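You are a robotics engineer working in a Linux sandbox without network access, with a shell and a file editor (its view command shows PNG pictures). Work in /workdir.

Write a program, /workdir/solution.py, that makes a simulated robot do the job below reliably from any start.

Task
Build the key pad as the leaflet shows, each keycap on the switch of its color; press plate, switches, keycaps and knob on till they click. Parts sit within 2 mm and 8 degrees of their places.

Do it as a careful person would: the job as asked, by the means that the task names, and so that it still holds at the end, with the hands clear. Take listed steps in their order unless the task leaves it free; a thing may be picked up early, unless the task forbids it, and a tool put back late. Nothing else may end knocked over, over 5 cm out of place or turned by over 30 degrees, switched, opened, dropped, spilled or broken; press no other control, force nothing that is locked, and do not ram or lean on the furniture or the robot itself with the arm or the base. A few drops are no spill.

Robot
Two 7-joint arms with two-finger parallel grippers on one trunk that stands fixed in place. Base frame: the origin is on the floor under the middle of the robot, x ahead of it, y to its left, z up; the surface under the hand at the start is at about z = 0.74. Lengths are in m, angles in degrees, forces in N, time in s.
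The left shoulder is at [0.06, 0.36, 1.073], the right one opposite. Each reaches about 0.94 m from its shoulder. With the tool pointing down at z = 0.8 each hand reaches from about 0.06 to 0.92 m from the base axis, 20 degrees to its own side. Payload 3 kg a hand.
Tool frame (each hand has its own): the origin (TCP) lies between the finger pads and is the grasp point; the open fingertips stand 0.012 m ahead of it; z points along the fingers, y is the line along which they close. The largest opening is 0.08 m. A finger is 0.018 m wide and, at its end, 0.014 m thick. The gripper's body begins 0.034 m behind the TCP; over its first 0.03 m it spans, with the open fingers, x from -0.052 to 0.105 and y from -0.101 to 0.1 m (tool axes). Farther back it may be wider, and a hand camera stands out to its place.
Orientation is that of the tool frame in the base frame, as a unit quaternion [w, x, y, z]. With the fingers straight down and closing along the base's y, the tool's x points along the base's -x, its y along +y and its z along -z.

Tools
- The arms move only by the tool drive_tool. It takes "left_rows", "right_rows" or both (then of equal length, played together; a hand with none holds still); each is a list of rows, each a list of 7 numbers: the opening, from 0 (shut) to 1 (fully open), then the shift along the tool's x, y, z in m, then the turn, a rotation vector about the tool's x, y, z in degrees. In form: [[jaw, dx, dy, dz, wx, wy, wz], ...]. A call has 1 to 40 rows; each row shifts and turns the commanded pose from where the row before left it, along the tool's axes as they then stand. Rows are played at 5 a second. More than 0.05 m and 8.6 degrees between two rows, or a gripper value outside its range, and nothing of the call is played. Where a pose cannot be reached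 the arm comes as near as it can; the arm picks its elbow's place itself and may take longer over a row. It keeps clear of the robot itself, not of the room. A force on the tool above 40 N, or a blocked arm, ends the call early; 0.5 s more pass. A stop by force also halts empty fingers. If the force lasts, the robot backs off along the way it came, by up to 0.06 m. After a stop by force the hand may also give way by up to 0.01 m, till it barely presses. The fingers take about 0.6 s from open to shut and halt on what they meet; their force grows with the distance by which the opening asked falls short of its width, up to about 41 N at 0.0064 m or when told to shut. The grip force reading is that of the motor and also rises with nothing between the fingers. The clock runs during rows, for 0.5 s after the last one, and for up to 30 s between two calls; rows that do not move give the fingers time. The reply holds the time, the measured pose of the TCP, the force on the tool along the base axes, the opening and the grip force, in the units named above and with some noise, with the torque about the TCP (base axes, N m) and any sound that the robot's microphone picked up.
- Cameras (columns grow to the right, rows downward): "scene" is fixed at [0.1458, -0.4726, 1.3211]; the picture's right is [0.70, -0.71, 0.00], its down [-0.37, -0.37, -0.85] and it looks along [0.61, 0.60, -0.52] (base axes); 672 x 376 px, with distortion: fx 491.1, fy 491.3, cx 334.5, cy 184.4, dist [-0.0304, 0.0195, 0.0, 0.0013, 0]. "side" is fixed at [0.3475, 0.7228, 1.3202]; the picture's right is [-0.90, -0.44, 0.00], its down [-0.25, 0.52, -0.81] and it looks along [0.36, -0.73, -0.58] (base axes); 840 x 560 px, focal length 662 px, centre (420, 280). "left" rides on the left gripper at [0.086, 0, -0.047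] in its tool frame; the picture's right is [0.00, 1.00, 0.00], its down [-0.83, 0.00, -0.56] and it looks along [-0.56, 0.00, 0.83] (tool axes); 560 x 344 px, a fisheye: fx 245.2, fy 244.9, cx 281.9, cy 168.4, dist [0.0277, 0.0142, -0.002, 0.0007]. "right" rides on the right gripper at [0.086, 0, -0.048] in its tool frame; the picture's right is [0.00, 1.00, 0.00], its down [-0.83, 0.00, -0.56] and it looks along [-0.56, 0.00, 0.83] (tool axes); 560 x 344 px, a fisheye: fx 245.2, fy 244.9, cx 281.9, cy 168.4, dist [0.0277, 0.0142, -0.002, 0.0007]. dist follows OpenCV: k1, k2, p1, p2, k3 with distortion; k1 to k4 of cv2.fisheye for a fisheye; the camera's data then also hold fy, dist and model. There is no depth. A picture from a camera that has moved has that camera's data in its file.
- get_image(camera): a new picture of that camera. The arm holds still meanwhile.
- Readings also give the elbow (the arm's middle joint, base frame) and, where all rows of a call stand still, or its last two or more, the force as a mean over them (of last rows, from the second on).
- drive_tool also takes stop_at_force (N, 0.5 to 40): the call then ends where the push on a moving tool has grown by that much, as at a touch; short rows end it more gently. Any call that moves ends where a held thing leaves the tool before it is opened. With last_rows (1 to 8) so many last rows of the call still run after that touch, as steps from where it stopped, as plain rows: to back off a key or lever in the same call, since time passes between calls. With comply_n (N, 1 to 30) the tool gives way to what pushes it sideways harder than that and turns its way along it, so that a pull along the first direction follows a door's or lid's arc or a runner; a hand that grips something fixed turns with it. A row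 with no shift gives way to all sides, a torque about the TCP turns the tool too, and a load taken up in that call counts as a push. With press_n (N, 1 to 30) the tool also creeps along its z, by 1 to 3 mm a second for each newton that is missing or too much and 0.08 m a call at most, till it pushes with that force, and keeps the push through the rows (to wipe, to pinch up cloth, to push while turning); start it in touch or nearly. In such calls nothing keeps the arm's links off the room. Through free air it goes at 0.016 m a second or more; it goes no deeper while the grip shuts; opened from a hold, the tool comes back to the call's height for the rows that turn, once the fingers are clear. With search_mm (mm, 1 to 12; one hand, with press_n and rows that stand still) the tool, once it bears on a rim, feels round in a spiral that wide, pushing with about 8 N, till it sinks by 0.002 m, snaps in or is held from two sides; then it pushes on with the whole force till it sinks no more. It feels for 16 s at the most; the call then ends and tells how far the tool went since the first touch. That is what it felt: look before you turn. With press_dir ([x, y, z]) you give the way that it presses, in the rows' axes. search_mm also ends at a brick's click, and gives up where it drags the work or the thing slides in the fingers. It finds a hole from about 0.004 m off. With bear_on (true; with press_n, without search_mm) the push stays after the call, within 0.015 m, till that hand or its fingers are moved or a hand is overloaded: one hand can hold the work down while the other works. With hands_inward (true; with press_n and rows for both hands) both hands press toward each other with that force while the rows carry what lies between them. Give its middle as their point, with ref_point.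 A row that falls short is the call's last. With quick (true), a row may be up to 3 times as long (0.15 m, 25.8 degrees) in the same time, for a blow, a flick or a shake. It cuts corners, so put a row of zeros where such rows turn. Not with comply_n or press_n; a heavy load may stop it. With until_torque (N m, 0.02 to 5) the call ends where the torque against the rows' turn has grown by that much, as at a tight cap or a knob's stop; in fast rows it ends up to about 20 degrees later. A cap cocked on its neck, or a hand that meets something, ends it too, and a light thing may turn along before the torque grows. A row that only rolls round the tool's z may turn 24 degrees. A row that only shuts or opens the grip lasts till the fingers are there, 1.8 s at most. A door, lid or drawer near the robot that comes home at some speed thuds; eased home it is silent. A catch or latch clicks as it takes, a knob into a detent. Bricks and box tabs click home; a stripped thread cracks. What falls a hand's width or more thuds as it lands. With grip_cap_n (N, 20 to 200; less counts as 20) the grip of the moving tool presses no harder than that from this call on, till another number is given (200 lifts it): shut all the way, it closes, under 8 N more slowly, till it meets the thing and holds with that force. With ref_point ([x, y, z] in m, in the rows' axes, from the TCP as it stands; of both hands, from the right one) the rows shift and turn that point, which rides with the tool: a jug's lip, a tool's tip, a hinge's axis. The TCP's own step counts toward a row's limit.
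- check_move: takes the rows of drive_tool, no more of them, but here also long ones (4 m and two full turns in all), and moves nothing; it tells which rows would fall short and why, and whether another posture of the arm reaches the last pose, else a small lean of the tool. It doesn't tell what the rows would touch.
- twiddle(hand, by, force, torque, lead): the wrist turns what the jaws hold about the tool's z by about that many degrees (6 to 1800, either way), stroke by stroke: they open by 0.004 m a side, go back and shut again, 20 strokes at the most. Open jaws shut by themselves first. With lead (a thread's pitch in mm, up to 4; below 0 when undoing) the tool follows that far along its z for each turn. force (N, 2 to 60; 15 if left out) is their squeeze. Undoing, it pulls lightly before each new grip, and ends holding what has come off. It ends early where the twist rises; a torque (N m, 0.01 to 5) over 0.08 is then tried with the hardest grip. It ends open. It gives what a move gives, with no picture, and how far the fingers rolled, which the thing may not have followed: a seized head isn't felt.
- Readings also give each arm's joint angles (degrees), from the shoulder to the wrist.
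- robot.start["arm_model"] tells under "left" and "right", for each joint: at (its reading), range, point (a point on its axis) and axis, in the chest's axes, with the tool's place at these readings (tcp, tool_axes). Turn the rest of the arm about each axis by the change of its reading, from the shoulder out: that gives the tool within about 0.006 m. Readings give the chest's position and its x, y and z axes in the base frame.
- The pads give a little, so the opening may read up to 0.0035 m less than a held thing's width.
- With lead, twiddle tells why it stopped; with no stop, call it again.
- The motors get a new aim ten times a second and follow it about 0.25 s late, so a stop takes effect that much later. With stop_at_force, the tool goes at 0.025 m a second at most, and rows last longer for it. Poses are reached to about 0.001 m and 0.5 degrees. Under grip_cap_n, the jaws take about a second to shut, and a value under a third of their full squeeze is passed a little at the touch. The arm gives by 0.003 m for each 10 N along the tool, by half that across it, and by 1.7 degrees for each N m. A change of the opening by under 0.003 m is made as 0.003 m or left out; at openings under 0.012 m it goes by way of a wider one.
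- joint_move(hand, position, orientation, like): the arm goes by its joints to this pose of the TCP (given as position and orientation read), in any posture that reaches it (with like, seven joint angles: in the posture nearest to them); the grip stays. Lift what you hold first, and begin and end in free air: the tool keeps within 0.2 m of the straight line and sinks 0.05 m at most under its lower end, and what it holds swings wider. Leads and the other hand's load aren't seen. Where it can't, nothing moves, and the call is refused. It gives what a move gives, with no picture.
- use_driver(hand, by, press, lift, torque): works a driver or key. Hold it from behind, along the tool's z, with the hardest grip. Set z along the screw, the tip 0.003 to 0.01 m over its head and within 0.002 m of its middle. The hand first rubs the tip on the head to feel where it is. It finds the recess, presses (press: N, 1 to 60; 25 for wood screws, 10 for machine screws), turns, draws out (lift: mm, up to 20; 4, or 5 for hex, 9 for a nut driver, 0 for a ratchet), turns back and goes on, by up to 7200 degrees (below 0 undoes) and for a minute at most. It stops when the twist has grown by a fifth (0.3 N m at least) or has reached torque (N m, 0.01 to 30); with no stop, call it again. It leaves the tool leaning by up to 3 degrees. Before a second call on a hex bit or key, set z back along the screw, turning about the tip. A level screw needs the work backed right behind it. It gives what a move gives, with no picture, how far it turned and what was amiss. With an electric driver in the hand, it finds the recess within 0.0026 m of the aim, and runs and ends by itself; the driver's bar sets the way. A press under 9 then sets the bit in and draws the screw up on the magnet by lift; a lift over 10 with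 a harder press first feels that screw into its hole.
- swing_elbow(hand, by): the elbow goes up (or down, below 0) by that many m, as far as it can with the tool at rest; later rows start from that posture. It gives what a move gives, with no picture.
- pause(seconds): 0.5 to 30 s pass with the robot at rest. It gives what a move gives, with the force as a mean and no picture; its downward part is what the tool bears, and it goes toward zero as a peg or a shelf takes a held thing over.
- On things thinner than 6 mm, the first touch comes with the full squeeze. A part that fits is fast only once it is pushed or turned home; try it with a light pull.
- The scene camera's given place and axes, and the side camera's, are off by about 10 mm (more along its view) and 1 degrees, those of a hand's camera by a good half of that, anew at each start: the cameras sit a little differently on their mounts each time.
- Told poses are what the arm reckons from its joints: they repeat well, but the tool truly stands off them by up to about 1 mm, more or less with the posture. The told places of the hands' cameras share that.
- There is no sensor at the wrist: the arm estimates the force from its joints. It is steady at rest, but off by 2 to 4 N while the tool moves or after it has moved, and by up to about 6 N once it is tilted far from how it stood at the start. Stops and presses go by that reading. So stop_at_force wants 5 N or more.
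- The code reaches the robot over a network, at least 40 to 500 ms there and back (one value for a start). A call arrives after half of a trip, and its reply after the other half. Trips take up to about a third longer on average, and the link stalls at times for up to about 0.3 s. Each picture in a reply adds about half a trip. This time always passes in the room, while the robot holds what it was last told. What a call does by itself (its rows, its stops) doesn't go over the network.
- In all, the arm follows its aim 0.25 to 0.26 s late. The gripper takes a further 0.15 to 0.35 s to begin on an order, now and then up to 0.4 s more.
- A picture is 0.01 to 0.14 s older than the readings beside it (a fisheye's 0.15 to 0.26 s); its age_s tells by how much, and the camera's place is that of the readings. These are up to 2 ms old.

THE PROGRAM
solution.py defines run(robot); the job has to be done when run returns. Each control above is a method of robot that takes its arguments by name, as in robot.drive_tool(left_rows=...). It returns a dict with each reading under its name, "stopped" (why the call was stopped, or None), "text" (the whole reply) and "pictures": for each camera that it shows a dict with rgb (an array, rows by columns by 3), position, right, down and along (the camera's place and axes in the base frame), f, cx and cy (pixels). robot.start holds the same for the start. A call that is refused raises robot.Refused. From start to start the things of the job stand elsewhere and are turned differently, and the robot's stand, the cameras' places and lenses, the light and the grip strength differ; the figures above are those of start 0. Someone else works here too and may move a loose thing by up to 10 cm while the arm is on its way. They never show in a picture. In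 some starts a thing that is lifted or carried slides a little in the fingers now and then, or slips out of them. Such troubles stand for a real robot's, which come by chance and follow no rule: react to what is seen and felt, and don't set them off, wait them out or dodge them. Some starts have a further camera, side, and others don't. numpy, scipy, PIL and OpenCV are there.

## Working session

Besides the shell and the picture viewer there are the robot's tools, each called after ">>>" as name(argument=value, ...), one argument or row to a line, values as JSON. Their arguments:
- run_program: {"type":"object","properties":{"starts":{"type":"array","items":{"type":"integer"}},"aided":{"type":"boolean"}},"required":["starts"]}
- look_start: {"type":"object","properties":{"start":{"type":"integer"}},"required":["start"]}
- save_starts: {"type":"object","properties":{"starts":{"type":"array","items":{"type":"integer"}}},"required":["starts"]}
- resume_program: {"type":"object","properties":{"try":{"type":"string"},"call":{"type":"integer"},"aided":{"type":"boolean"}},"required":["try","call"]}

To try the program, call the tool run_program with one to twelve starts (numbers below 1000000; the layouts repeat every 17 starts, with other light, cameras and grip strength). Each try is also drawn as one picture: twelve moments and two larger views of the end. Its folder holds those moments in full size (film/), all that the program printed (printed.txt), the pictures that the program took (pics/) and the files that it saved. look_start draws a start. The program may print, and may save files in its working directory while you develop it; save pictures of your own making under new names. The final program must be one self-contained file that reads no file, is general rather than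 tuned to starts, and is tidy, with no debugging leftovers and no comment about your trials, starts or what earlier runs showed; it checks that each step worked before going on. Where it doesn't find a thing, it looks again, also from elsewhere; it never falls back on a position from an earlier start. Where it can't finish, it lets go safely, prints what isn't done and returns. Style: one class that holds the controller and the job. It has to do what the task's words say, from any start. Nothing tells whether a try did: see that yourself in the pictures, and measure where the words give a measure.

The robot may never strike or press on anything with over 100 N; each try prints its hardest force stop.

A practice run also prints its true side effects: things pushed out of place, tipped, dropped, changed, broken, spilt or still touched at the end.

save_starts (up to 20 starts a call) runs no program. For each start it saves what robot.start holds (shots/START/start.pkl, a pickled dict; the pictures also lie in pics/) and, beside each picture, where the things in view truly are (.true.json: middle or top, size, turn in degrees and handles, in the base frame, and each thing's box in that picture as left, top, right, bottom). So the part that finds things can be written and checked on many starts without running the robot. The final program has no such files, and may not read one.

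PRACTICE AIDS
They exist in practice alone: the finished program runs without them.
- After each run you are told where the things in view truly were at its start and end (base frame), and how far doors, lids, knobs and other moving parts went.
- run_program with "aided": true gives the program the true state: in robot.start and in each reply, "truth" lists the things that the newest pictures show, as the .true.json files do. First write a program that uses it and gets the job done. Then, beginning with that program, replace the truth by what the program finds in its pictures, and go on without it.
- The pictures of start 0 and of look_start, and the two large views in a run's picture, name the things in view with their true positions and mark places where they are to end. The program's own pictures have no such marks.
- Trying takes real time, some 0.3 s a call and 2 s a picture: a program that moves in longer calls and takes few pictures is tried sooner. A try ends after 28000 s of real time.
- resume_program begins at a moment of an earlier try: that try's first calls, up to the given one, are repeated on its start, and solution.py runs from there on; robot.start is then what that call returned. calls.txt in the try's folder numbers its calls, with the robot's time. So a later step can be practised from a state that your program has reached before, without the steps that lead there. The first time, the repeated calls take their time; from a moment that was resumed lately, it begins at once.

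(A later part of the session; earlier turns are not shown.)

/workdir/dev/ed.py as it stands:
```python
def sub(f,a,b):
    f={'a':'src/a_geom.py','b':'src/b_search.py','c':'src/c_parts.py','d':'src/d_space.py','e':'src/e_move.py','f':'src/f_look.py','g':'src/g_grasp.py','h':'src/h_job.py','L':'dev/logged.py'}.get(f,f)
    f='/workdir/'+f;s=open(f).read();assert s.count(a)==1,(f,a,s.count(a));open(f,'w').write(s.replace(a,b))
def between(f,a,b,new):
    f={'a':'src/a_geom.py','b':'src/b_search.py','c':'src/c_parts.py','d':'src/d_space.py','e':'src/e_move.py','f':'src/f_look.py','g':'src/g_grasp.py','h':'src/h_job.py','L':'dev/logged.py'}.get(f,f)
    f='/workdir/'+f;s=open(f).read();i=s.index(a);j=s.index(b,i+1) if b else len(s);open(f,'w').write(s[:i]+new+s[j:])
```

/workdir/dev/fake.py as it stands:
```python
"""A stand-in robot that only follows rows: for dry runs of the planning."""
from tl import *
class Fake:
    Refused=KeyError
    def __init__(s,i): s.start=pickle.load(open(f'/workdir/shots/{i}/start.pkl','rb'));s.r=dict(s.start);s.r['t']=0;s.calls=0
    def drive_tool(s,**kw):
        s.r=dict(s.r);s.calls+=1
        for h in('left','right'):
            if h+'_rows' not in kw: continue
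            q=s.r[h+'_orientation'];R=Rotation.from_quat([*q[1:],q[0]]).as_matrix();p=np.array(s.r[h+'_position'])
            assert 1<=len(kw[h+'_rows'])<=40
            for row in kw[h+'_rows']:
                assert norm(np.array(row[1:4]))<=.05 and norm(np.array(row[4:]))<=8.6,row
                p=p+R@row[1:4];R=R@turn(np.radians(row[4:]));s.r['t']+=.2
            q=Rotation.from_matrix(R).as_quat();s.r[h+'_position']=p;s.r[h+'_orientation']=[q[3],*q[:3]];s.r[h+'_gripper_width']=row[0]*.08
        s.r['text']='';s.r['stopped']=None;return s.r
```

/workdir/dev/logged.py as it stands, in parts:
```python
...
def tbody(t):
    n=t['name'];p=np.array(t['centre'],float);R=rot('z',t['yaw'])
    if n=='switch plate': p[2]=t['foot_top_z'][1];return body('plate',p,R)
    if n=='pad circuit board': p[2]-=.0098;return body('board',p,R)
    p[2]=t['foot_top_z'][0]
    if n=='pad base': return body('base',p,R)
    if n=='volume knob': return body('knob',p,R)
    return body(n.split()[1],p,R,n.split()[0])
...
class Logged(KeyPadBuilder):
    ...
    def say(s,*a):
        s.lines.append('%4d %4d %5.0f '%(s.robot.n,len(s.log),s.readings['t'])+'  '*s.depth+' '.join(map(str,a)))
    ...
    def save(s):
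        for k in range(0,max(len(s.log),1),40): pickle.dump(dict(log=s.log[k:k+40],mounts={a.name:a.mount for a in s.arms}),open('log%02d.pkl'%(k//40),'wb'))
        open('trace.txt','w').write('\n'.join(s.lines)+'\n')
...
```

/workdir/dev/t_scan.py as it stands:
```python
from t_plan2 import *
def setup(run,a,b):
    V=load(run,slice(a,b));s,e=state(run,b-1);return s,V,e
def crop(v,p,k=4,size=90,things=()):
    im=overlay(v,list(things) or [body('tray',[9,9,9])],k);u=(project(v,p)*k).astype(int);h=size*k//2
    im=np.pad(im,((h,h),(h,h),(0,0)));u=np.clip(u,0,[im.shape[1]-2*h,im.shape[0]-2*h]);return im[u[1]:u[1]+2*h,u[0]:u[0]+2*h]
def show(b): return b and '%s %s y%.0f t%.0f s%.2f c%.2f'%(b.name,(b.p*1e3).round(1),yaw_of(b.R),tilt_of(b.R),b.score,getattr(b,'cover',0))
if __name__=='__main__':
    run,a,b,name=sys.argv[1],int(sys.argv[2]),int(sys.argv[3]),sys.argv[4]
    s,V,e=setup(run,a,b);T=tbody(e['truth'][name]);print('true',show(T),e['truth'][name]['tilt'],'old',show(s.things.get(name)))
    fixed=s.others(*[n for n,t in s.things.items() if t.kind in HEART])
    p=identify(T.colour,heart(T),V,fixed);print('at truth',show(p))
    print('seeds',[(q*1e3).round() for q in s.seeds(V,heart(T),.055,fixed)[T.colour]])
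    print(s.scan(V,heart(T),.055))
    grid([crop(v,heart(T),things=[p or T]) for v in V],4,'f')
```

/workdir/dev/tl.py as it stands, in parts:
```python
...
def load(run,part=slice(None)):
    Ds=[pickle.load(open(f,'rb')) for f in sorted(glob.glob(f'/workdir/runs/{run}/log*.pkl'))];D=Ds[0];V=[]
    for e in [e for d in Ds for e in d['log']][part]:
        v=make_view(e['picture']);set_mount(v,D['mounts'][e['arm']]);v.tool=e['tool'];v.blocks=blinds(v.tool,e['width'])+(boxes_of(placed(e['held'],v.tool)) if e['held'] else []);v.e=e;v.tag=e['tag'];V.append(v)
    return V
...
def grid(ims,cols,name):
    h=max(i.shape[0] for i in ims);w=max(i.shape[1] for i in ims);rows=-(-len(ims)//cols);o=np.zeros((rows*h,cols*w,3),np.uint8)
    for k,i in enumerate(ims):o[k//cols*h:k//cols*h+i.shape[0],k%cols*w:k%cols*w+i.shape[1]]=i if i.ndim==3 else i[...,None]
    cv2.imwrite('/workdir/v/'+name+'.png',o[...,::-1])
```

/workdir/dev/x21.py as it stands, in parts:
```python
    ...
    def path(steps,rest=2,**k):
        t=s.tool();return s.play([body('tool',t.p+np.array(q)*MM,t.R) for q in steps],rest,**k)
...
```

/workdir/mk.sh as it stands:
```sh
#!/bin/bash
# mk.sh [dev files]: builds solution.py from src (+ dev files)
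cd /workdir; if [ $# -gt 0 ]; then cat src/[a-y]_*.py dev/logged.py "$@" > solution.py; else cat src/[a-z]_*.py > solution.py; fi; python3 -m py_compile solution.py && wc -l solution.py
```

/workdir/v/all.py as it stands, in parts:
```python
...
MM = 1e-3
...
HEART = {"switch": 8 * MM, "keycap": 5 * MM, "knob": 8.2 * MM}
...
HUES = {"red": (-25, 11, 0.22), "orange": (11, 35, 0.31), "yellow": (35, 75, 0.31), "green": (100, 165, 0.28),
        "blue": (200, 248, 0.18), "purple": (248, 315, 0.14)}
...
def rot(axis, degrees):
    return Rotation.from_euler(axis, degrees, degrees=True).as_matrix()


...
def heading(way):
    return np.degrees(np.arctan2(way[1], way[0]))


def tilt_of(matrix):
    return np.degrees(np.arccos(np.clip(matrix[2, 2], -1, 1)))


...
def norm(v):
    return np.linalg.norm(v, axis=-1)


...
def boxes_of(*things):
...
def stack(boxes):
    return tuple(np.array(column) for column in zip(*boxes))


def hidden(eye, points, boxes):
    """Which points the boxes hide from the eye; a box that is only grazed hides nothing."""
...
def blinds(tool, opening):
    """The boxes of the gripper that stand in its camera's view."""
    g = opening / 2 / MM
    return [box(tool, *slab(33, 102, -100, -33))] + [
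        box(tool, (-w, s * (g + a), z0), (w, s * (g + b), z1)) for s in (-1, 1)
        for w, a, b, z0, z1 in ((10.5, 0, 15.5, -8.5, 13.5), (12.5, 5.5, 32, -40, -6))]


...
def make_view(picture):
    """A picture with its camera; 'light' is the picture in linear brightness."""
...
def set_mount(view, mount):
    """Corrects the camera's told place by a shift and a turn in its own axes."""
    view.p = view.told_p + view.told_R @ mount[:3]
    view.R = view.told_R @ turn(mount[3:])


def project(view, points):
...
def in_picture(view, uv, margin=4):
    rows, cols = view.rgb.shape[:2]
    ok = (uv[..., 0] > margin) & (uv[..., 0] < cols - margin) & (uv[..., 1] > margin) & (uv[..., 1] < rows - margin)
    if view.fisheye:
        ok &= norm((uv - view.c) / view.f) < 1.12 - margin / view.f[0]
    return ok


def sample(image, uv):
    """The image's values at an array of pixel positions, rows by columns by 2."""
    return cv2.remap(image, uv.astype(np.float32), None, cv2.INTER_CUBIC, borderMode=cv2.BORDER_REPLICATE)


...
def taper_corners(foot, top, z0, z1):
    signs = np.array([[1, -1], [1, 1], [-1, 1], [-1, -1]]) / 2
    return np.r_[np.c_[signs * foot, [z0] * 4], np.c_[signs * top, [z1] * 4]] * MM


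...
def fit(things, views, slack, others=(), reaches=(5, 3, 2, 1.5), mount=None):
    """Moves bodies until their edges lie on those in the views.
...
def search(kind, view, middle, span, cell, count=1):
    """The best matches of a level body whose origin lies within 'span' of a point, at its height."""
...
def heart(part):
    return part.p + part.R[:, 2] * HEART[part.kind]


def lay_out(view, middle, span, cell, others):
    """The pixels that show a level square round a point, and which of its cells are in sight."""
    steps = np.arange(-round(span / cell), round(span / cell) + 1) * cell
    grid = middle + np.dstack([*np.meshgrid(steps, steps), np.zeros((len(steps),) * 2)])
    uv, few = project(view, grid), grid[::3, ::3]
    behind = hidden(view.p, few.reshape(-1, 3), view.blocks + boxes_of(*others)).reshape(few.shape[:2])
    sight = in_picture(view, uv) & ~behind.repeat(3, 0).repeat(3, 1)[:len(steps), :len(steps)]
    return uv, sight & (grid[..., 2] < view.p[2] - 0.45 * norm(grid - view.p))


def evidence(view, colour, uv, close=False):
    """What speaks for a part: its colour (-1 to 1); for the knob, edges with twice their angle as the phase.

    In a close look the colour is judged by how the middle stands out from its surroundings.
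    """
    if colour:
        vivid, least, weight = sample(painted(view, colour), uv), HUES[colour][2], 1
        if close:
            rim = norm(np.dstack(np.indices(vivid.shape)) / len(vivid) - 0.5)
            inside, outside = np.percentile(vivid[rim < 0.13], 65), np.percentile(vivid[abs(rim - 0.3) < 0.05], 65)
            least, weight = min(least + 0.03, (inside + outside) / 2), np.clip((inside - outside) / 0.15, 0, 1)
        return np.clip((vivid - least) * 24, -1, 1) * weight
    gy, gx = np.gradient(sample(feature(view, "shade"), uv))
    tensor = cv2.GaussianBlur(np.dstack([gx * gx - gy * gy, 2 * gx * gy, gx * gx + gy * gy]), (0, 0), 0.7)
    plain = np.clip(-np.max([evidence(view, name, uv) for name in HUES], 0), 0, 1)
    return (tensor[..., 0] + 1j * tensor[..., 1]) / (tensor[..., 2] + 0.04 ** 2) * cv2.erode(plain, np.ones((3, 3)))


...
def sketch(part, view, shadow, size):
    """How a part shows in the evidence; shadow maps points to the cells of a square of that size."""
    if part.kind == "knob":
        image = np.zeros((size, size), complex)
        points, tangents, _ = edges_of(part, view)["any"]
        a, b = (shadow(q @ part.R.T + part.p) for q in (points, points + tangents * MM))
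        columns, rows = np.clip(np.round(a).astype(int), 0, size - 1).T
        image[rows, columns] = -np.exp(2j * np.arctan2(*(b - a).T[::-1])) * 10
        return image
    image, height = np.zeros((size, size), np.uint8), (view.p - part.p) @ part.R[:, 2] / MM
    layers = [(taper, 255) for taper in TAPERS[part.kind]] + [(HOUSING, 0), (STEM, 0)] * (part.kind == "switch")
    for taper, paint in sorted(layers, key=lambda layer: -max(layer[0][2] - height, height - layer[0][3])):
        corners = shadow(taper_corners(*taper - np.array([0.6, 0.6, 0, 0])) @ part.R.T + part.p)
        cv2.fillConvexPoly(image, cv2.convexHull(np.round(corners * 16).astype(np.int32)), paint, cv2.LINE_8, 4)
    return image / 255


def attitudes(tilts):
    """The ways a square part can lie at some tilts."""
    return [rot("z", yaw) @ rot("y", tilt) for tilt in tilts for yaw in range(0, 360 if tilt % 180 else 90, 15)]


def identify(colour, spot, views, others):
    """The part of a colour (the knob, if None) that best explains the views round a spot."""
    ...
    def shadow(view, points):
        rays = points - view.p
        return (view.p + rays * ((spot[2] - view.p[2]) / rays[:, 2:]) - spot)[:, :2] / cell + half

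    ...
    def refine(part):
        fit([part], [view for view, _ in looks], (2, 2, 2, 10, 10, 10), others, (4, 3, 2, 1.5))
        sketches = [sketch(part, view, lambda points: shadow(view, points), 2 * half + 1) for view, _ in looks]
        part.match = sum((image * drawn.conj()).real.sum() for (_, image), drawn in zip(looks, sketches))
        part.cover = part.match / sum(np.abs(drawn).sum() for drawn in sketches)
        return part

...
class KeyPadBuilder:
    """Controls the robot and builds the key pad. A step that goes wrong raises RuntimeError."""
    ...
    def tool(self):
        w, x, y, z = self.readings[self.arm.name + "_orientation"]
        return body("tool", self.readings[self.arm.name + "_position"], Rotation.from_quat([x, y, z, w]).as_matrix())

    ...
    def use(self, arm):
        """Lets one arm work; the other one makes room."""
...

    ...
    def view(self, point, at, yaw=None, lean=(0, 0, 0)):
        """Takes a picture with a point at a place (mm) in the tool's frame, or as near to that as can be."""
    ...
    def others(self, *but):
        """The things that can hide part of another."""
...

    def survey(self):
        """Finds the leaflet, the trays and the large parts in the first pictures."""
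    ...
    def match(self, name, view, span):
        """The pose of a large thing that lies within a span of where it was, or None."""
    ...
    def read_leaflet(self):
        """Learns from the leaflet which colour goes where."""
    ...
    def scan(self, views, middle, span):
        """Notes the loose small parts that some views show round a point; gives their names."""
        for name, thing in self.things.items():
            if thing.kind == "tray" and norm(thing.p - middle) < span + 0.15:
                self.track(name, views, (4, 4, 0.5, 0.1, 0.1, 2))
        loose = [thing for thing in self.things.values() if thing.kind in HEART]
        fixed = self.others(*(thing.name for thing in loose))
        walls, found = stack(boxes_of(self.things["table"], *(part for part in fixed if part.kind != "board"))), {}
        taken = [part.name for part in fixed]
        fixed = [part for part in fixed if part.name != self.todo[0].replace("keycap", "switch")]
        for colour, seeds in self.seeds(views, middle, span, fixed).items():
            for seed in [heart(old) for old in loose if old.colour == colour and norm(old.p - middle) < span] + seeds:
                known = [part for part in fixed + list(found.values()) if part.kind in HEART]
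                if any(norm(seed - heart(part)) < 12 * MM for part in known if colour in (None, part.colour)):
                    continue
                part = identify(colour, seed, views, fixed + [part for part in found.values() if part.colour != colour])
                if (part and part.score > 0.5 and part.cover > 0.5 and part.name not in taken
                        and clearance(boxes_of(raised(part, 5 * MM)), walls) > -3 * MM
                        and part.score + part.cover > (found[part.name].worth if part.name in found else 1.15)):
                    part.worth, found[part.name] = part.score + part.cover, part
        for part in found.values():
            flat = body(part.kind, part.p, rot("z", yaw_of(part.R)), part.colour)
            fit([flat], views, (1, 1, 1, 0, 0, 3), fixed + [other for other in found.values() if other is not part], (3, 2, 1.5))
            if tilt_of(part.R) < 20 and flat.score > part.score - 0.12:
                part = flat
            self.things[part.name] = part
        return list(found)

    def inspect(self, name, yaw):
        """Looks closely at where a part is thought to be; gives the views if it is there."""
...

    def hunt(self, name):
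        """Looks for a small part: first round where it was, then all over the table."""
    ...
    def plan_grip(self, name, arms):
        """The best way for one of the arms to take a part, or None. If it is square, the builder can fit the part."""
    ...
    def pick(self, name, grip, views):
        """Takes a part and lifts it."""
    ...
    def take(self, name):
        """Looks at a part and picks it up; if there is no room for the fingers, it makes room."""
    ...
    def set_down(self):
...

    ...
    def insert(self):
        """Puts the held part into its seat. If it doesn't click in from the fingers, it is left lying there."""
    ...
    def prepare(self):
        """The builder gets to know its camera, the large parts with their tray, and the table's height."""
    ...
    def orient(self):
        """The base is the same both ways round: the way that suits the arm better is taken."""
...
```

View /workdir/v/f.png

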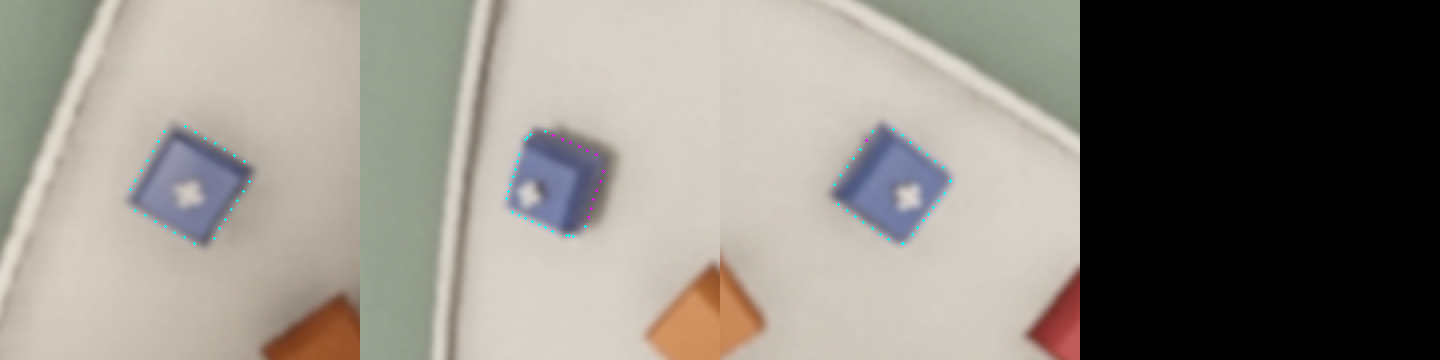

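```bash
cd /workdir/dev; cat > t_ev.py <<'E'
from t_scan import *
run,a,b=sys.argv[1],int(sys.argv[2]),int(sys.argv[3]);s,V,e=setup(run,a,b);ims=[]
fixed=s.others(*[n for n,t in s.things.items() if t.kind in HEART])
for name in sys.argv[4:]:
    T=tbody(e['truth'][name]);p=identify(T.colour,heart(T),V,fixed);print(show(T),'|',show(p))
    for v in V:
        uv,sight=lay_out(v,heart(T),.03,.0006,fixed);im=sample(v.rgb,uv).clip(0,1);ev=evidence(v,T.colour,uv,True)
        h,sa,va=cv2.split(cv2.cvtColor(im,cv2.COLOR_RGB2HSV));m=(slice(42,59,4),)*2
        print(' hue',h[50,38:64:2].round().astype(int),'sat',(sa[50,38:64:2]*100).round().astype(int))
        ims+=[cv2.resize(x,None,fx=2,fy=2,interpolation=0) for x in((im*255).astype(np.uint8),(ev*127+128).astype(np.uint8))]
grid(ims,2*len(V),'f')
E
python3 t_ev.py 037_start3 61 64 'blue switch' 'green switch' 'purple switch'
```

```text
blue switch [ 658. -161.  744.] y-8 t0 s0.00 c0.00 | blue switch [ 658.5 -159.8  743.5] y-8 t2 s0.85 c0.42
 hue [274 235 233 235 236 239 266   4 275 239 234 236 252] sat [ 8 33 28 24 23 19  9  4  6 18 27 26 10]
 hue [239 234 232 230 228 232 235 248 259 241 230 229 239] sat [30 40 41 37 38 34 30 16  7 13 31 35 13]
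 hue [252 230 230 235 293 255 234 230 229 229 228 227 231] sat [ 6 32 36 14  2  6 23 35 38 38 42 49 38]
green switch [646. -45. 744.] y-38 t0 s0.00 c0.00 | green switch [645.3 -44.7 743.2] y53 t8 s0.73 c0.32
 hue [110 122 120 123 125 122 123 119 121 123 125 121 118] sat [46 49 49 51 54 51 51 49 52 56 56 55 55]
 hue [117 116 114 116 115 110  95  83  86  96 112 117 109] sat [49 41 41 41 43 42 37 22 22 26 38 45 41]
 hue [105 114 121 121 117 114 117 119 121 120 118 115 118] sat [55 63 61 61 57 56 55 56 58 56 55 58 56]
purple switch [615. -81. 744.] y-90 t0 s0.00 c0.00 | purple switch [615.3 -79.7 743.1] y0 t5 s0.81 c0.38
 hue [ 10 309 284 279 279 280 283 281 281 279 279 284 295] sat [14 22 49 56 57 53 51 53 53 55 57 48 33]
 hue [347 302 305 307 314 333  18  27  17 333 306 309 337] sat [11 20 15 14 14 12 12 11 10 12 15 15 13]
 hue [337 290 281 279 282 285 282 280 280 280 281 282 285] sat [20 39 52 52 47 45 49 54 59 59 54 48 46]
```

View /workdir/v/f.png

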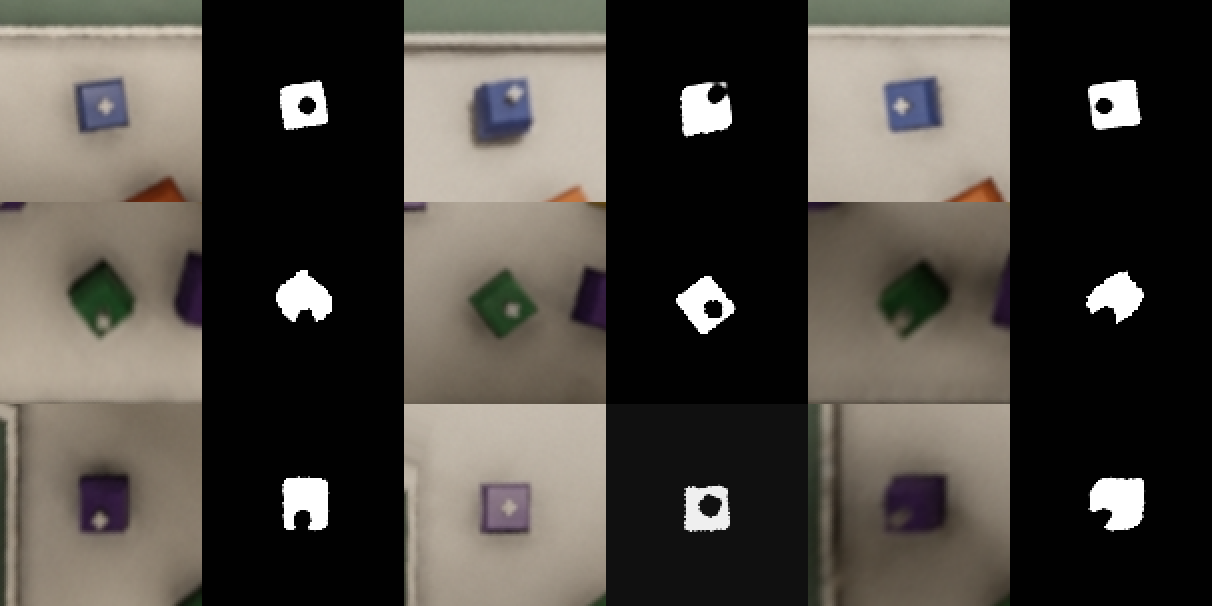

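```bash
cd /workdir/dev; cat > t_scans.py <<'E'
"""t_scans.py out runs: replays logged scans; records all candidates and the outcome against the truth"""
from t_plan2 import *
import re,fake,tl
G=KeyPadBuilder.scan.__globals__;real=G['identify']
def scans(run):
    out=[];ctx='';n=0
    for l in open(f'/workdir/runs/{run}/trace.txt'):
        m=re.match(r'\s*(\d+)\s+(\d+)\s+\d+\s+([<>!]) (\w+)(.*)',l)
        if not m: continue
        if m[3]=='>' and m[4] in('inspect','hunt','calibrate'):
            if m[4]!='calibrate': name=re.search(r'\[([a-z ]+)',m[5])[1];ctx=m[4];n=0
            else: cal=True
        if m[3]=='<' and m[4]=='calibrate': out.append((int(m[2]),8,None)) if 'tray' in m[5] else 0;skip=int(m[2])
        if m[3]=='<' and m[4]=='scan' and int(m[2])!=skip:
            n+=1
            if ctx=='inspect' or n<3: out.append((int(m[2]),2 if ctx=='inspect' else 3,name))
    return out
def entries(run):
    for f in sorted(glob.glob(f'/workdir/runs/{run}/log*.pkl')):
        for e in pickle.load(open(f,'rb'))['log']: yield e
def builder(run,e):
    s=KeyPadBuilder(Fake(int(run.split('start')[1])%17));s.things=e['things'];s.pad=e['pad'];s.colours=e['colours'];s.todo=e['todo']
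    for a in s.arms:
        a.mount[:],a.level,a.jaw=e['arms'][a.name]
        if a.name==e['builder']: s.builder=a
        else: s.helper=a
    s.arm=[a for a in s.arms if a.name==e['arm']][0];s.arm.held=e['held'];s.readings=dict(e['readings']);return s
def viewof(e,mount):
    v=make_view(e['picture']);set_mount(v,mount);v.tool=e['tool'];v.blocks=blinds(v.tool,e['width']);return v
if __name__=='__main__':
  rec=[]
  for run in sys.argv[2:]:
    mounts=pickle.load(open(f'/workdir/runs/{run}/log00.pkl','rb'))['mounts'];todo={k:(n,name) for k,n,name in scans(run) if k<170};last=[];seen={};t0=time.time()
    for k,e in enumerate(entries(run),1):
        last=(last+[e])[-8:]
        if k>170: break
        if k not in todo: continue
        n,name=todo[k];seen[name]=seen.get(name,0)+1
        if seen[name]>4: continue
        s=builder(run,e);V=[viewof(x,mounts[x['arm']]) for x in last[-n:]];T={a:tbody(t) for a,t in e['truth'].items()};T={a:b for a,b in T.items() if b.kind in HEART}
        mid={a:np.array(e['truth'][a]['centre']) for a in T}
        if n==8: s.things[s.arm.name+' tray'].p[2]=.739;middle,span=s.things[s.arm.name+' tray'].p,.2;s.things['table'].p[2]=.739
        elif n==2: middle,span=heart(s.things[name]),.055
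        else: middle,span=V[2].tool.p+V[2].tool.R@np.array([10,0,130])*MM,.17
        cands=[]
        def spy(c,spot,views,others):
            p=real(c,spot,views,others)
            if p:
                near=min(mid,key=lambda a:norm(mid[a]-heart(p))+.003*(a!=p.name))
                cands.append(dict(name=p.name,score=p.score,cover=p.cover,tilt=tilt_of(p.R),near=near,d=norm(mid[near]-heart(p))*1e3,ttilt=e['truth'][near]['tilt'],p=heart(p),edges=p.edges,loose=near in s.todo))
            return p
        G['identify']=spy;t1=time.time();found=s.scan(V,middle,span)
        ghosts=[a for a in found if a not in mid or norm(mid[a]-heart(s.things[a]))>.006]
        wrong=[a for a in found if a not in ghosts and abs(tilt_of(s.things[a].R)-e['truth'][a]['tilt'])>20]
        missed=[a for a in mid if a in (s.todo if n<8 or len(s.todo)>1 else mid) and a not in found and norm((mid[a]-middle)[:2])<{2:.02,3:.1,8:.13}[n]]
        rec.append(dict(run=run,k=k,n=n,name=name,cands=cands,found=found,ghosts=ghosts,missed=missed,wrong=wrong,t=time.time()-t1))
        if ghosts or missed or wrong: print(run,k-n,k,name,'ghost' if ghosts else '',ghosts or '','missed' if missed else '',missed or '','tilt' if wrong else '',wrong or '',flush=True)
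    print(run,'done',len(rec),'%.0fs'%(time.time()-t0),flush=True);pickle.dump(rec,open(f'/workdir/v/{sys.argv[1]}.pkl','wb'))
E
export OMP_NUM_THREADS=1 OPENBLAS_NUM_THREADS=1
(python3 t_scans.py sa 037_start0 037_start1 037_start3 037_start5 > /workdir/v/sa.txt 2>&1 &); sleep 2; (python3 t_scans.py sb 037_start9 037_start10 037_start12 037_start14 > /workdir/v/sb.txt 2>&1 &) ; sleep 420; cat /workdir/v/sa.txt /workdir/v/sb.txt
```

```text
037_start0 25 33 None   missed ['purple switch']  
037_start0 57 59 orange switch ghost ['knob']    
037_start0 143 145 purple keycap ghost ['knob']    
037_start0 done 35 255s
037_start1 28 30 red switch ghost ['purple switch']    
037_start1 32 40 None     tilt ['purple keycap']
037_start1 62 64 green switch ghost ['purple switch', 'knob']   tilt ['purple keycap']
037_start1 65 67 green switch ghost ['purple switch', 'knob']    
037_start9 28 31 red switch   missed ['blue keycap']  
037_start9 42 44 blue switch     tilt ['green keycap']
037_start9 49 51 green switch ghost ['knob'] missed ['green switch']  
037_start9 117 119 green keycap     tilt ['purple keycap']
037_start9 done 26 200s
037_start10 25 28 red switch     tilt ['knob']
037_start10 75 77 purple switch ghost ['knob']    
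037_start10 80 83 purple switch ghost ['knob'] missed ['purple switch']  
```

```bash
cd /workdir; pgrep -af t_scans; cat v/sa.txt v/sb.txt
```

```text
037_start0 25 33 None   missed ['purple switch']  
037_start0 57 59 orange switch ghost ['knob']    
037_start0 143 145 purple keycap ghost ['knob']    
037_start0 done 35 255s
037_start1 28 30 red switch ghost ['purple switch']    
037_start1 32 40 None     tilt ['purple keycap']
037_start1 62 64 green switch ghost ['purple switch', 'knob']   tilt ['purple keycap']
037_start1 65 67 green switch ghost ['purple switch', 'knob']    
037_start1 71 74 purple switch     tilt ['knob']
037_start1 80 83 orange switch ghost ['purple switch']    
037_start1 done 56 233s
037_start3 37 45 None   missed ['blue switch', 'green switch']  
037_start3 45 48 red switch   missed ['blue switch', 'green switch', 'purple switch'] tilt ['orange switch']
037_start3 48 50 red switch ghost ['knob'] missed ['purple switch']  
037_start3 61 64 blue switch   missed ['blue switch', 'green switch', 'purple switch', 'green keycap'] tilt ['red keycap', 'orange switch']
037_start3 64 67 blue switch   missed ['blue switch', 'green switch', 'green keycap']  
037_start3 118 121 blue switch   missed ['blue switch', 'green switch', 'purple switch', 'green keycap']  
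037_start3 121 124 blue switch   missed ['blue switch', 'green switch', 'green keycap']  
037_start3 done 65 213s
037_start5 76 78 purple switch ghost ['knob']    
037_start5 93 95 yellow keycap     tilt ['purple keycap']
037_start5 113 115 orange keycap     tilt ['purple keycap']
037_start5 126 128 purple keycap ghost ['knob']    
037_start5 done 95 187s
037_start9 28 31 red switch   missed ['blue keycap']  
037_start9 42 44 blue switch     tilt ['green keycap']
037_start9 49 51 green switch ghost ['knob'] missed ['green switch']  
037_start9 117 119 green keycap     tilt ['purple keycap']
037_start9 done 26 200s
037_start10 25 28 red switch     tilt ['knob']
037_start10 75 77 purple switch ghost ['knob']    
037_start10 80 83 purple switch ghost ['knob'] missed ['purple switch']  
037_start10 133 135 green keycap ghost ['knob']    
037_start10 done 53 248s
037_start12 33 36 red switch   missed ['knob']  
037_start12 65 67 purple switch ghost ['orange keycap']    
037_start12 77 79 red keycap     tilt ['blue keycap']
037_start12 done 76 156s
037_start14 25 28 red switch     tilt ['red keycap']
037_start14 65 73 None     tilt ['red keycap']
037_start14 84 86 knob     tilt ['red keycap']
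037_start14 134 136 green keycap     tilt ['orange keycap']
037_start14 150 152 purple keycap ghost ['knob']    
037_start14 done 106 180s
```

```bash
cd /workdir/dev
cat > t_cands.py <<'E'
import pickle,sys,numpy as np
R=[r for f in sys.argv[1:] for r in pickle.load(open(f'/workdir/v/{f}.pkl','rb'))]
C=[dict(c,run=r['run'][4:],k=r['k'],n=r['n']) for r in R for c in r['cands']]
pc=lambda x:np.percentile(x,[0,1,5,25,50,90]).round(2) if len(x) else ''
for kind in('switch','keycap','knob'):
    K=[c for c in C if c['name'].endswith(kind)]
    T=[c for c in K if c['near']==c['name'] and c['d']<4 and c['loose']];F=[c for c in K if (c['near']!=c['name'] or c['d']>7)]
    print(kind,len(T),'score',pc([c['score'] for c in T]),'cover',pc([c['cover'] for c in T]))
    print('  weak true',[(round(float(c['score']),2),round(float(c['cover']),2),c['ttilt']) for c in sorted(T,key=lambda c:c['score']+c['cover'])[:10]])
    print('  false',len(F))
    for c in sorted(F,key=lambda c:-c['score']-c['cover'])[:22]: print('     ',c['run'],c['k'],c['n'],c['name'],'s%.2f c%.2f t%.0f e%d near %s d%.0f %s'%(c['score'],c['cover'],c['tilt'],c['edges'],c['near'],c['d'],'' if c['loose'] else 'fitted'),(c['p']*1e3).round())
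E
python3 t_cands.py sa sb
```

```text
switch 317 score [0.38 0.44 0.53 0.66 0.74 0.86] cover [0.2  0.23 0.32 0.6  0.78 0.95]
  weak true [(0.42, 0.25, 0), (0.44, 0.24, 0), (0.49, 0.31, 0), (0.38, 0.45, 0), (0.57, 0.29, 0), (0.47, 0.44, 0), (0.71, 0.23, 0), (0.75, 0.2, 0), (0.7, 0.26, 0), (0.71, 0.25, 0)]
  false 714
      start1 30 2 purple switch s0.71 c0.99 t19 e47 near purple keycap d4  [731.  -5. 749.]
      start14 100 2 red switch s0.78 c0.90 t2 e49 near red keycap d4  [777.  83. 749.]
      start1 64 2 purple switch s0.76 c0.86 t9 e50 near purple keycap d7  [730.  -2. 751.]
      start1 83 3 purple switch s0.84 c0.78 t12 e79 near purple keycap d5  [731.  -3. 750.]
      start10 58 8 orange switch s0.65 c0.80 t60 e47 near green keycap d92  [558.  41. 774.]
      start9 66 8 orange switch s0.68 c0.76 t59 e80 near blue keycap d81  [562. -49. 774.]
      start1 40 8 orange switch s0.77 c0.67 t57 e67 near blue keycap d100  [561. -21. 776.]
      start1 40 8 red switch s0.52 c0.86 t16 e64 near red keycap d5  [700.  84. 754.]
      start0 36 3 orange switch s0.75 c0.62 t60 e51 near yellow switch d147  [851.  62. 775.]
      start1 67 2 purple switch s0.84 c0.53 t9 e52 near purple keycap d14  [728.  -6. 758.]
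      start1 95 2 purple switch s0.60 c0.75 t64 e35 near purple keycap d14  [724.  -8. 757.]
      start10 86 3 orange switch s0.59 c0.74 t64 e48 near purple switch d88  [558.  42. 774.]
      start14 73 8 orange switch s0.56 c0.74 t59 e32 near blue switch d109 fitted [496. -65. 776.]
      start0 64 3 orange switch s0.85 c0.45 t64 e40 near red switch d163 fitted [852.  62. 775.]
      start5 88 2 orange switch s0.52 c0.76 t34 e35 near orange keycap d8  [633. 170. 754.]
      start10 83 3 purple switch s0.73 c0.52 t60 e19 near purple switch d74  [554.  68. 769.]
      start0 67 3 blue switch s0.47 c0.77 t2 e27 near blue keycap d10  [ 728. -165.  755.]
      start10 121 2 blue switch s0.69 c0.55 t71 e33 near blue keycap d11  [741. 108. 754.]
      start12 74 2 blue switch s0.73 c0.50 t21 e45 near blue keycap d20  [725.  69. 760.]
      start1 83 3 purple switch s0.63 c0.56 t129 e60 near purple keycap d16  [729.   7. 756.]
      start0 55 2 orange switch s0.53 c0.65 t5 e29 near orange switch d20  [671. -32. 766.]
      start14 84 2 red switch s0.67 c0.50 t10 e37 near red keycap d17  [772.  94. 757.]
keycap 670 score [0.36 0.44 0.6  0.84 0.96 1.  ] cover [0.09 0.32 0.46 0.68 0.82 0.94]
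  weak true [(0.47, 0.18, 0), (0.43, 0.32, 0), (0.45, 0.32, 0), (0.72, 0.1, 0), (0.52, 0.3, 0), (0.75, 0.09, 0), (0.55, 0.33, 0), (0.59, 0.33, 0), (0.52, 0.4, 0), (0.36, 0.59, 0)]
  false 525
      start3 121 3 orange keycap s0.88 c0.73 t114 e114 near blue keycap d116  [849. -55. 772.]
      start3 64 3 orange keycap s0.93 c0.60 t67 e115 near blue keycap d116  [849. -54. 771.]
      start3 64 3 orange keycap s0.82 c0.71 t113 e108 near blue keycap d115  [848. -56. 772.]
      start3 48 3 orange keycap s0.92 c0.61 t68 e104 near blue keycap d116  [849. -54. 771.]
      start3 121 3 orange keycap s0.93 c0.59 t67 e113 near blue keycap d116  [849. -54. 771.]
      start0 85 3 orange keycap s0.95 c0.56 t116 e76 near red switch d169 fitted [858.  64. 772.]
      start3 45 8 orange keycap s0.84 c0.66 t114 e148 near blue keycap d116  [849. -55. 772.]
      start0 85 3 orange keycap s0.74 c0.75 t112 e70 near red switch d168 fitted [857.  64. 773.]
      start3 48 3 orange keycap s0.89 c0.58 t113 e115 near blue keycap d116  [849. -55. 771.]
      start10 83 3 orange keycap s0.72 c0.75 t29 e59 near orange keycap d7  [817.  -3. 750.]
      start3 64 3 orange keycap s0.88 c0.58 t68 e122 near blue keycap d115  [848. -55. 772.]
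      start12 76 2 yellow keycap s0.52 c0.91 t8 e34 near yellow keycap d7  [625. 125. 744.]
      start0 122 2 green keycap s0.96 c0.47 t23 e23 near green switch d13 fitted [683. 123. 762.]
      start1 74 3 orange keycap s0.83 c0.60 t133 e57 near orange switch d5  [791. 168. 750.]
      start3 45 8 orange keycap s0.83 c0.59 t66 e99 near blue keycap d116  [850. -53. 771.]
      start0 136 2 orange keycap s0.49 c0.89 t101 e25 near orange switch d8 fitted [666. 117. 765.]
      start3 48 3 orange keycap s0.67 c0.67 t112 e89 near blue keycap d115  [848. -56. 772.]
      start12 67 2 orange keycap s0.64 c0.69 t111 e55 near orange keycap d10  [792.  31. 754.]
      start10 30 2 blue keycap s0.72 c0.61 t76 e33 near blue keycap d11  [749. 126. 743.]
      start0 36 3 orange keycap s0.81 c0.52 t67 e84 near yellow switch d150  [854.  64. 773.]
      start1 74 3 yellow keycap s0.67 c0.64 t112 e90 near yellow keycap d11  [641. 115. 753.]
      start14 30 2 orange keycap s0.59 c0.72 t11 e51 near orange keycap d9  [625. 132. 754.]
knob 57 score [0.22 0.3  0.44 0.66 0.75 0.88] cover [0.47 0.52 0.6  0.67 0.74 0.85]
  weak true [(0.22, 0.7, 0), (0.53, 0.63, 0), (0.62, 0.56, 0), (0.36, 0.82, 0), (0.61, 0.58, 0), (0.42, 0.79, 0), (0.45, 0.8, 0), (0.58, 0.67, 0), (0.46, 0.8, 0), (0.51, 0.75, 0)]
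  false 256
      start3 64 3 knob s0.80 c0.68 t90 e16 near knob d129  [ 853. -118.  767.]
      start3 121 3 knob s0.78 c0.67 t91 e18 near knob d128  [ 852. -118.  768.]
      start1 74 3 knob s1.00 c0.42 t90 e22 near yellow switch d35 fitted [718. -99. 761.]
      start3 64 3 knob s0.80 c0.61 t89 e53 near green switch d4  [649. -44. 748.]
      start5 128 2 knob s0.79 c0.62 t89 e46 near blue keycap d36 fitted [631. -31. 772.]
      start0 64 3 knob s0.77 c0.60 t92 e23 near red keycap d132  [853.   1. 769.]
      start3 48 3 knob s0.86 c0.50 t86 e19 near knob d130  [ 853. -116.  767.]
      start0 136 2 knob s1.00 c0.32 t91 e16 near purple switch d35 fitted [618.  88. 762.]
      start1 67 2 knob s0.64 c0.69 t101 e42 near green switch d6  [705.  31. 753.]
      start5 78 2 knob s0.62 c0.70 t94 e41 near red keycap d28  [737.  65. 756.]
      start3 48 3 knob s0.88 c0.43 t19 e22 near orange switch d87  [749.  67. 758.]
      start0 145 2 knob s0.76 c0.54 t92 e50 near blue keycap d34 fitted [622.  85. 775.]
      start10 77 2 knob s0.62 c0.65 t90 e8 near purple switch d32  [615. 170. 744.]
      start9 126 2 knob s0.65 c0.61 t82 e37 near green switch d9 fitted [ 696. -182.  774.]
      start9 54 3 knob s0.79 c0.47 t99 e52 near green keycap d9  [785. -75. 756.]
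      start0 42 2 knob s0.62 c0.62 t101 e31 near yellow switch d40  [775. -15. 751.]
      start3 50 2 knob s0.67 c0.57 t89 e36 near green switch d3  [646. -43. 750.]
      start14 152 2 knob s0.64 c0.60 t92 e42 near blue keycap d34 fitted [602. -80. 774.]
      start1 28 3 knob s0.67 c0.56 t94 e37 near purple keycap d60  [717. -59. 767.]
      start0 36 3 knob s0.65 c0.56 t86 e36 near yellow switch d120  [852.   1. 769.]
      start3 124 3 knob s0.66 c0.54 t90 e48 near green switch d4  [644. -46. 749.]
      start10 83 3 knob s0.85 c0.34 t95 e22 near orange switch d27 fitted [ 696. -103.  768.]
```

```bash
cd /workdir/dev; cat > t_crop.py <<'E'
"""t_crop.py run:k:n:x,y,z|name ... : crops of the n views before picture k"""
from t_scans import *
from t_scan import crop
ims=[]
for a in sys.argv[1:]:
    run,k,n,w=a.split(':');k,n=int(k),int(n);run=run if '_' in run else '037_start'+run
    E=[e for i,e in zip(range(k),entries(run)) if i>=k-n][:2]
    p=np.array(E[-1]['truth'][w]['centre']) if w[0].isalpha() else np.array(eval(w))*MM
    for e in E:
        v=viewof(e,e['mount']);ims.append(cv2.resize(crop(v,p,k=3,size=80),(200,200)))
grid(ims,6,'f')
E
python3 t_crop.py '1:30:2:purple keycap' '1:64:2:purple keycap' '1:83:3:purple keycap' '14:100:2:red keycap' '5:128:2:631,-31,772' '3:64:3:649,-44,748' '1:67:2:705,31,753' '5:78:2:737,65,756' '10:135:2:697,54,752' '10:28:3:knob' '1:74:3:knob' '12:36:3:knob' '5:133:2:knob' '0:151:2:knob' '9:51:2:green switch'; python3 - <<'E'
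import pickle,glob
for f in sorted(glob.glob('/workdir/runs/03*/log*.pkl'))+sorted(glob.glob('/workdir/runs/02*/log*.pkl')):
    try: L=pickle.load(open(f,'rb'))['log']
    except Exception as e: continue
    t={round(e['truth']['knob']['tilt']/30) for e in L if isinstance(e,dict) and 'knob' in e.get('truth',{})}
    if t-{0,1}: print(f,t)
E
```

```text
(no output)
```

View /workdir/v/f.png

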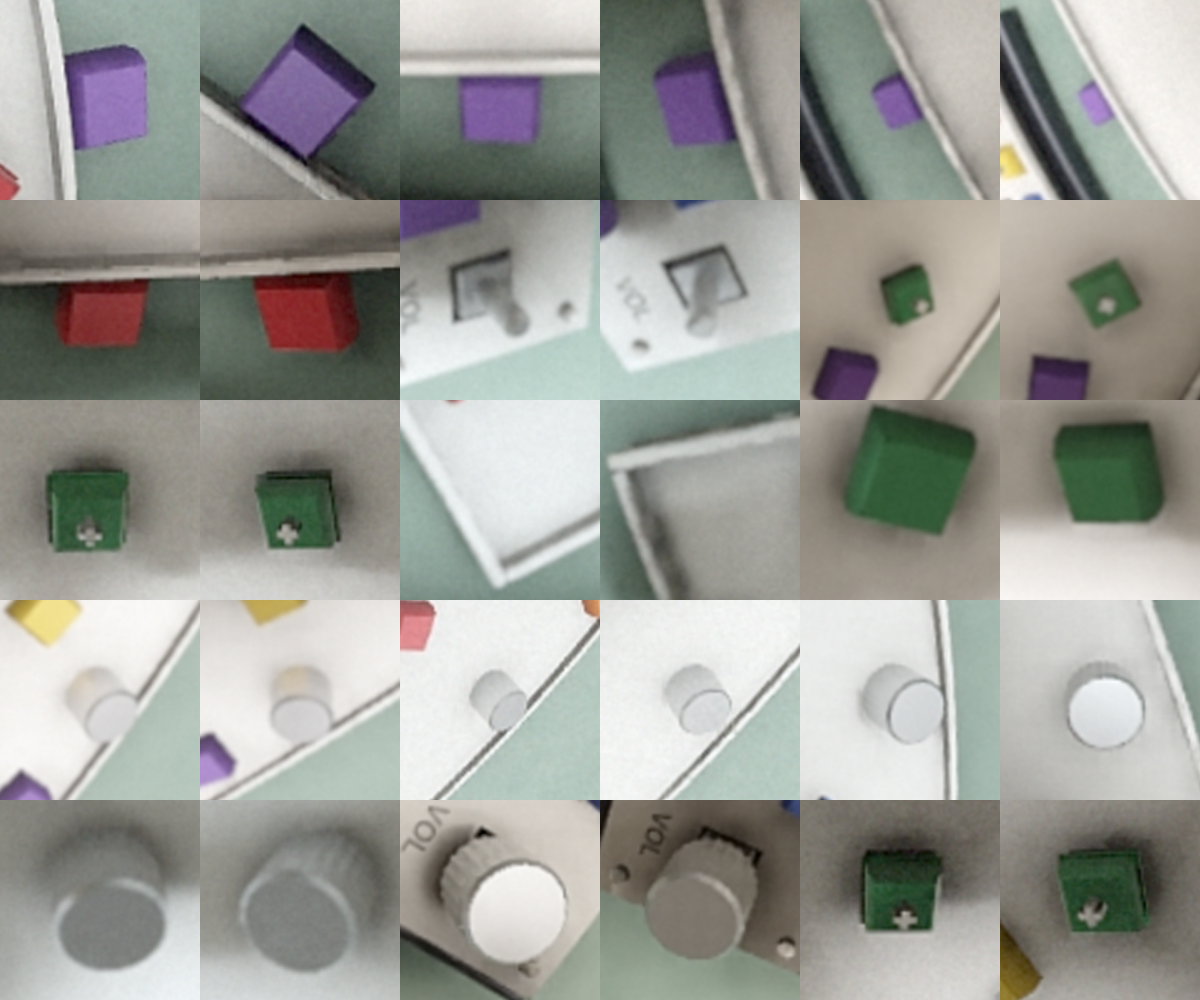

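```bash
cd /workdir; python3 - <<'E'
import sys;sys.path.insert(0,'dev')
from ed import *
between('c','def lay_out(','def evidence(','''def lay_out(view, middle, span, cell, others, below=0):
    """The pixels that show a level square round a point, and which of them see on to a depth below it."""
    steps = np.arange(-round(span / cell), round(span / cell) + 1) * cell
    grid = middle + np.dstack([*np.meshgrid(steps, steps), np.zeros((len(steps),) * 2)])
    uv, few = project(view, grid), grid[::3, ::3]
    few = few + (few - view.p) * below / (view.p[2] - middle[2])
    behind = hidden(view.p, few.reshape(-1, 3), view.blocks + boxes_of(*others)).reshape(few.shape[:2])
    sight = in_picture(view, uv) & ~behind.repeat(3, 0).repeat(3, 1)[:len(steps), :len(steps)]
    return uv, sight & (grid[..., 2] < view.p[2] - 0.45 * norm(grid - view.p))


''')
sub('c','''        corners = shadow(taper_corners(*taper - np.array([0.6, 0.6, 0, 0])) @ part.R.T + part.p)
''','''        blur = np.array([1, 1, 0, 0]) * (-1.2 if paint else 0.8)
        corners = shadow(taper_corners(*taper + blur) @ part.R.T + part.p)
''')
sub('c','''def attitudes(''','''def shows_colour(view, part, height, colours):
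    """Whether a point on a part's axis has one of some colours in a view."""
    uv = project(view, part.p + height * part.R[:, 2])[None, None]
    return any(evidence(view, colour, uv)[0, 0] > 0.5 for colour in colours)


def attitudes(''')
between('c','''        sketches = [sketch(part''','''        return part

    kinds''','''        sketches = np.array([sketch(part, view, lambda points: shadow(view, points), 2 * half + 1) for view, _ in looks])
        seen = sketches * [lay_out(view, spot, half * cell, cell, others, (spot - heart(part))[2])[1] for view, _ in looks]
        part.match = (seen.conj() * [image for _, image in looks]).real.sum()
        part.cover = part.match / max(np.abs(seen).sum(), 0.6 * np.abs(sketches).sum())
        # Neither the knob nor a switch's stem is coloured.
        if not colour or part.kind == "switch" and tilt_of(part.R) < 75:
            height, colours = (14 * MM, [colour]) if colour else (HEART["knob"], HUES)
            if np.mean([shows_colour(view, part, height, colours) for view, _ in looks]) > 0.5:
                part.match = part.cover = 0
''')
sub('f','''        walls, found = stack(boxes_of(self.things["table"], *(part for part in fixed if part.kind != "board"))), {}
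''','''        walls, found = stack(boxes_of(self.things["table"], *(part for part in fixed if part.kind != "board"))), {}
''')
E
cat > dev/x31.py <<'E'
def gather(s,tag):
    s.say('#',tag);p=heart(s.things['knob']);s.arm.jaw=.45;yaw=heading(p-s.arm.shoulder)
    for sw in (0,-s.arm.side*70):
        for at in ((50,45,50),(25,-40,50)): s.tag=tag;s.view(p,at,yaw+sw)
    for at,sw in (((10,50,130),0),((10,-50,130),0),((10,0,130),-90*s.arm.side)): s.view(p+[.03,.02,0],at,yaw+sw)
    T=s.truth['knob'];print(tag,len(s.log),T['centre'],T['tilt'],T['yaw'],'axis',s.things['knob'].R[:,2]);return T
def flip(s):
    k=s.things['knob'];h=heart(k);k.R=k.R@rot('x',180);k.p=h-k.R[:,2]*HEART['knob']
def regrasp(s):
    g=s.plan_grip('knob',[s.arm]);k=s.things['knob'];s.pick('knob',g,[]);s.arm.held.chances=0;s.set_down()
def run(robot):
    s=Logged(robot)
    try:
        s.survey();s.prepare();s.read_leaflet();s.orient();s.todo=['knob']
        s.hunt('knob');g=s.plan_grip('knob',s.arms)
        if not g.square:
            s.take('knob');s.set_down()
        s.use(s.builder);s.inspect('knob',heading(s.things['knob'].p-s.arm.shoulder))
        flip(s);regrasp(s)
        for tag in ('lying','over'):
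            s.view(heart(s.things['knob']),(25,-40,80));T=s.truth['knob'];k=s.things['knob'];a=k.R[:,2].copy()
            if tag=='lying': k.R=rot('z',heading(a))@rot('y',90)
            else: k.R=np.eye(3)
            k.p=np.array(T['centre'])-[0,0,.001]-k.R[:,2]*HEART['knob']
            gather(s,tag)
            if tag=='lying':
                V=[s.view(heart(k),at) for at in ((50,45,50),(25,-40,50))];fit([k],V,(2,2,2,3,3,10),(),(6,4,3,2));show(k)
                regrasp(s)
    except Exception: traceback.print_exc(limit=-3)
    finally: s.save();print('calls',s.robot.n,'t',s.readings['t'])
E
./mk.sh dev/x31.py; cd dev; export OMP_NUM_THREADS=1 OPENBLAS_NUM_THREADS=1
(python3 t_scans.py sa 037_start1 037_start3 037_start10 037_start14 > /workdir/v/sa.txt 2>&1 &); sleep 20; cat /workdir/v/sa.txt
```

```text
1788 solution.py
```

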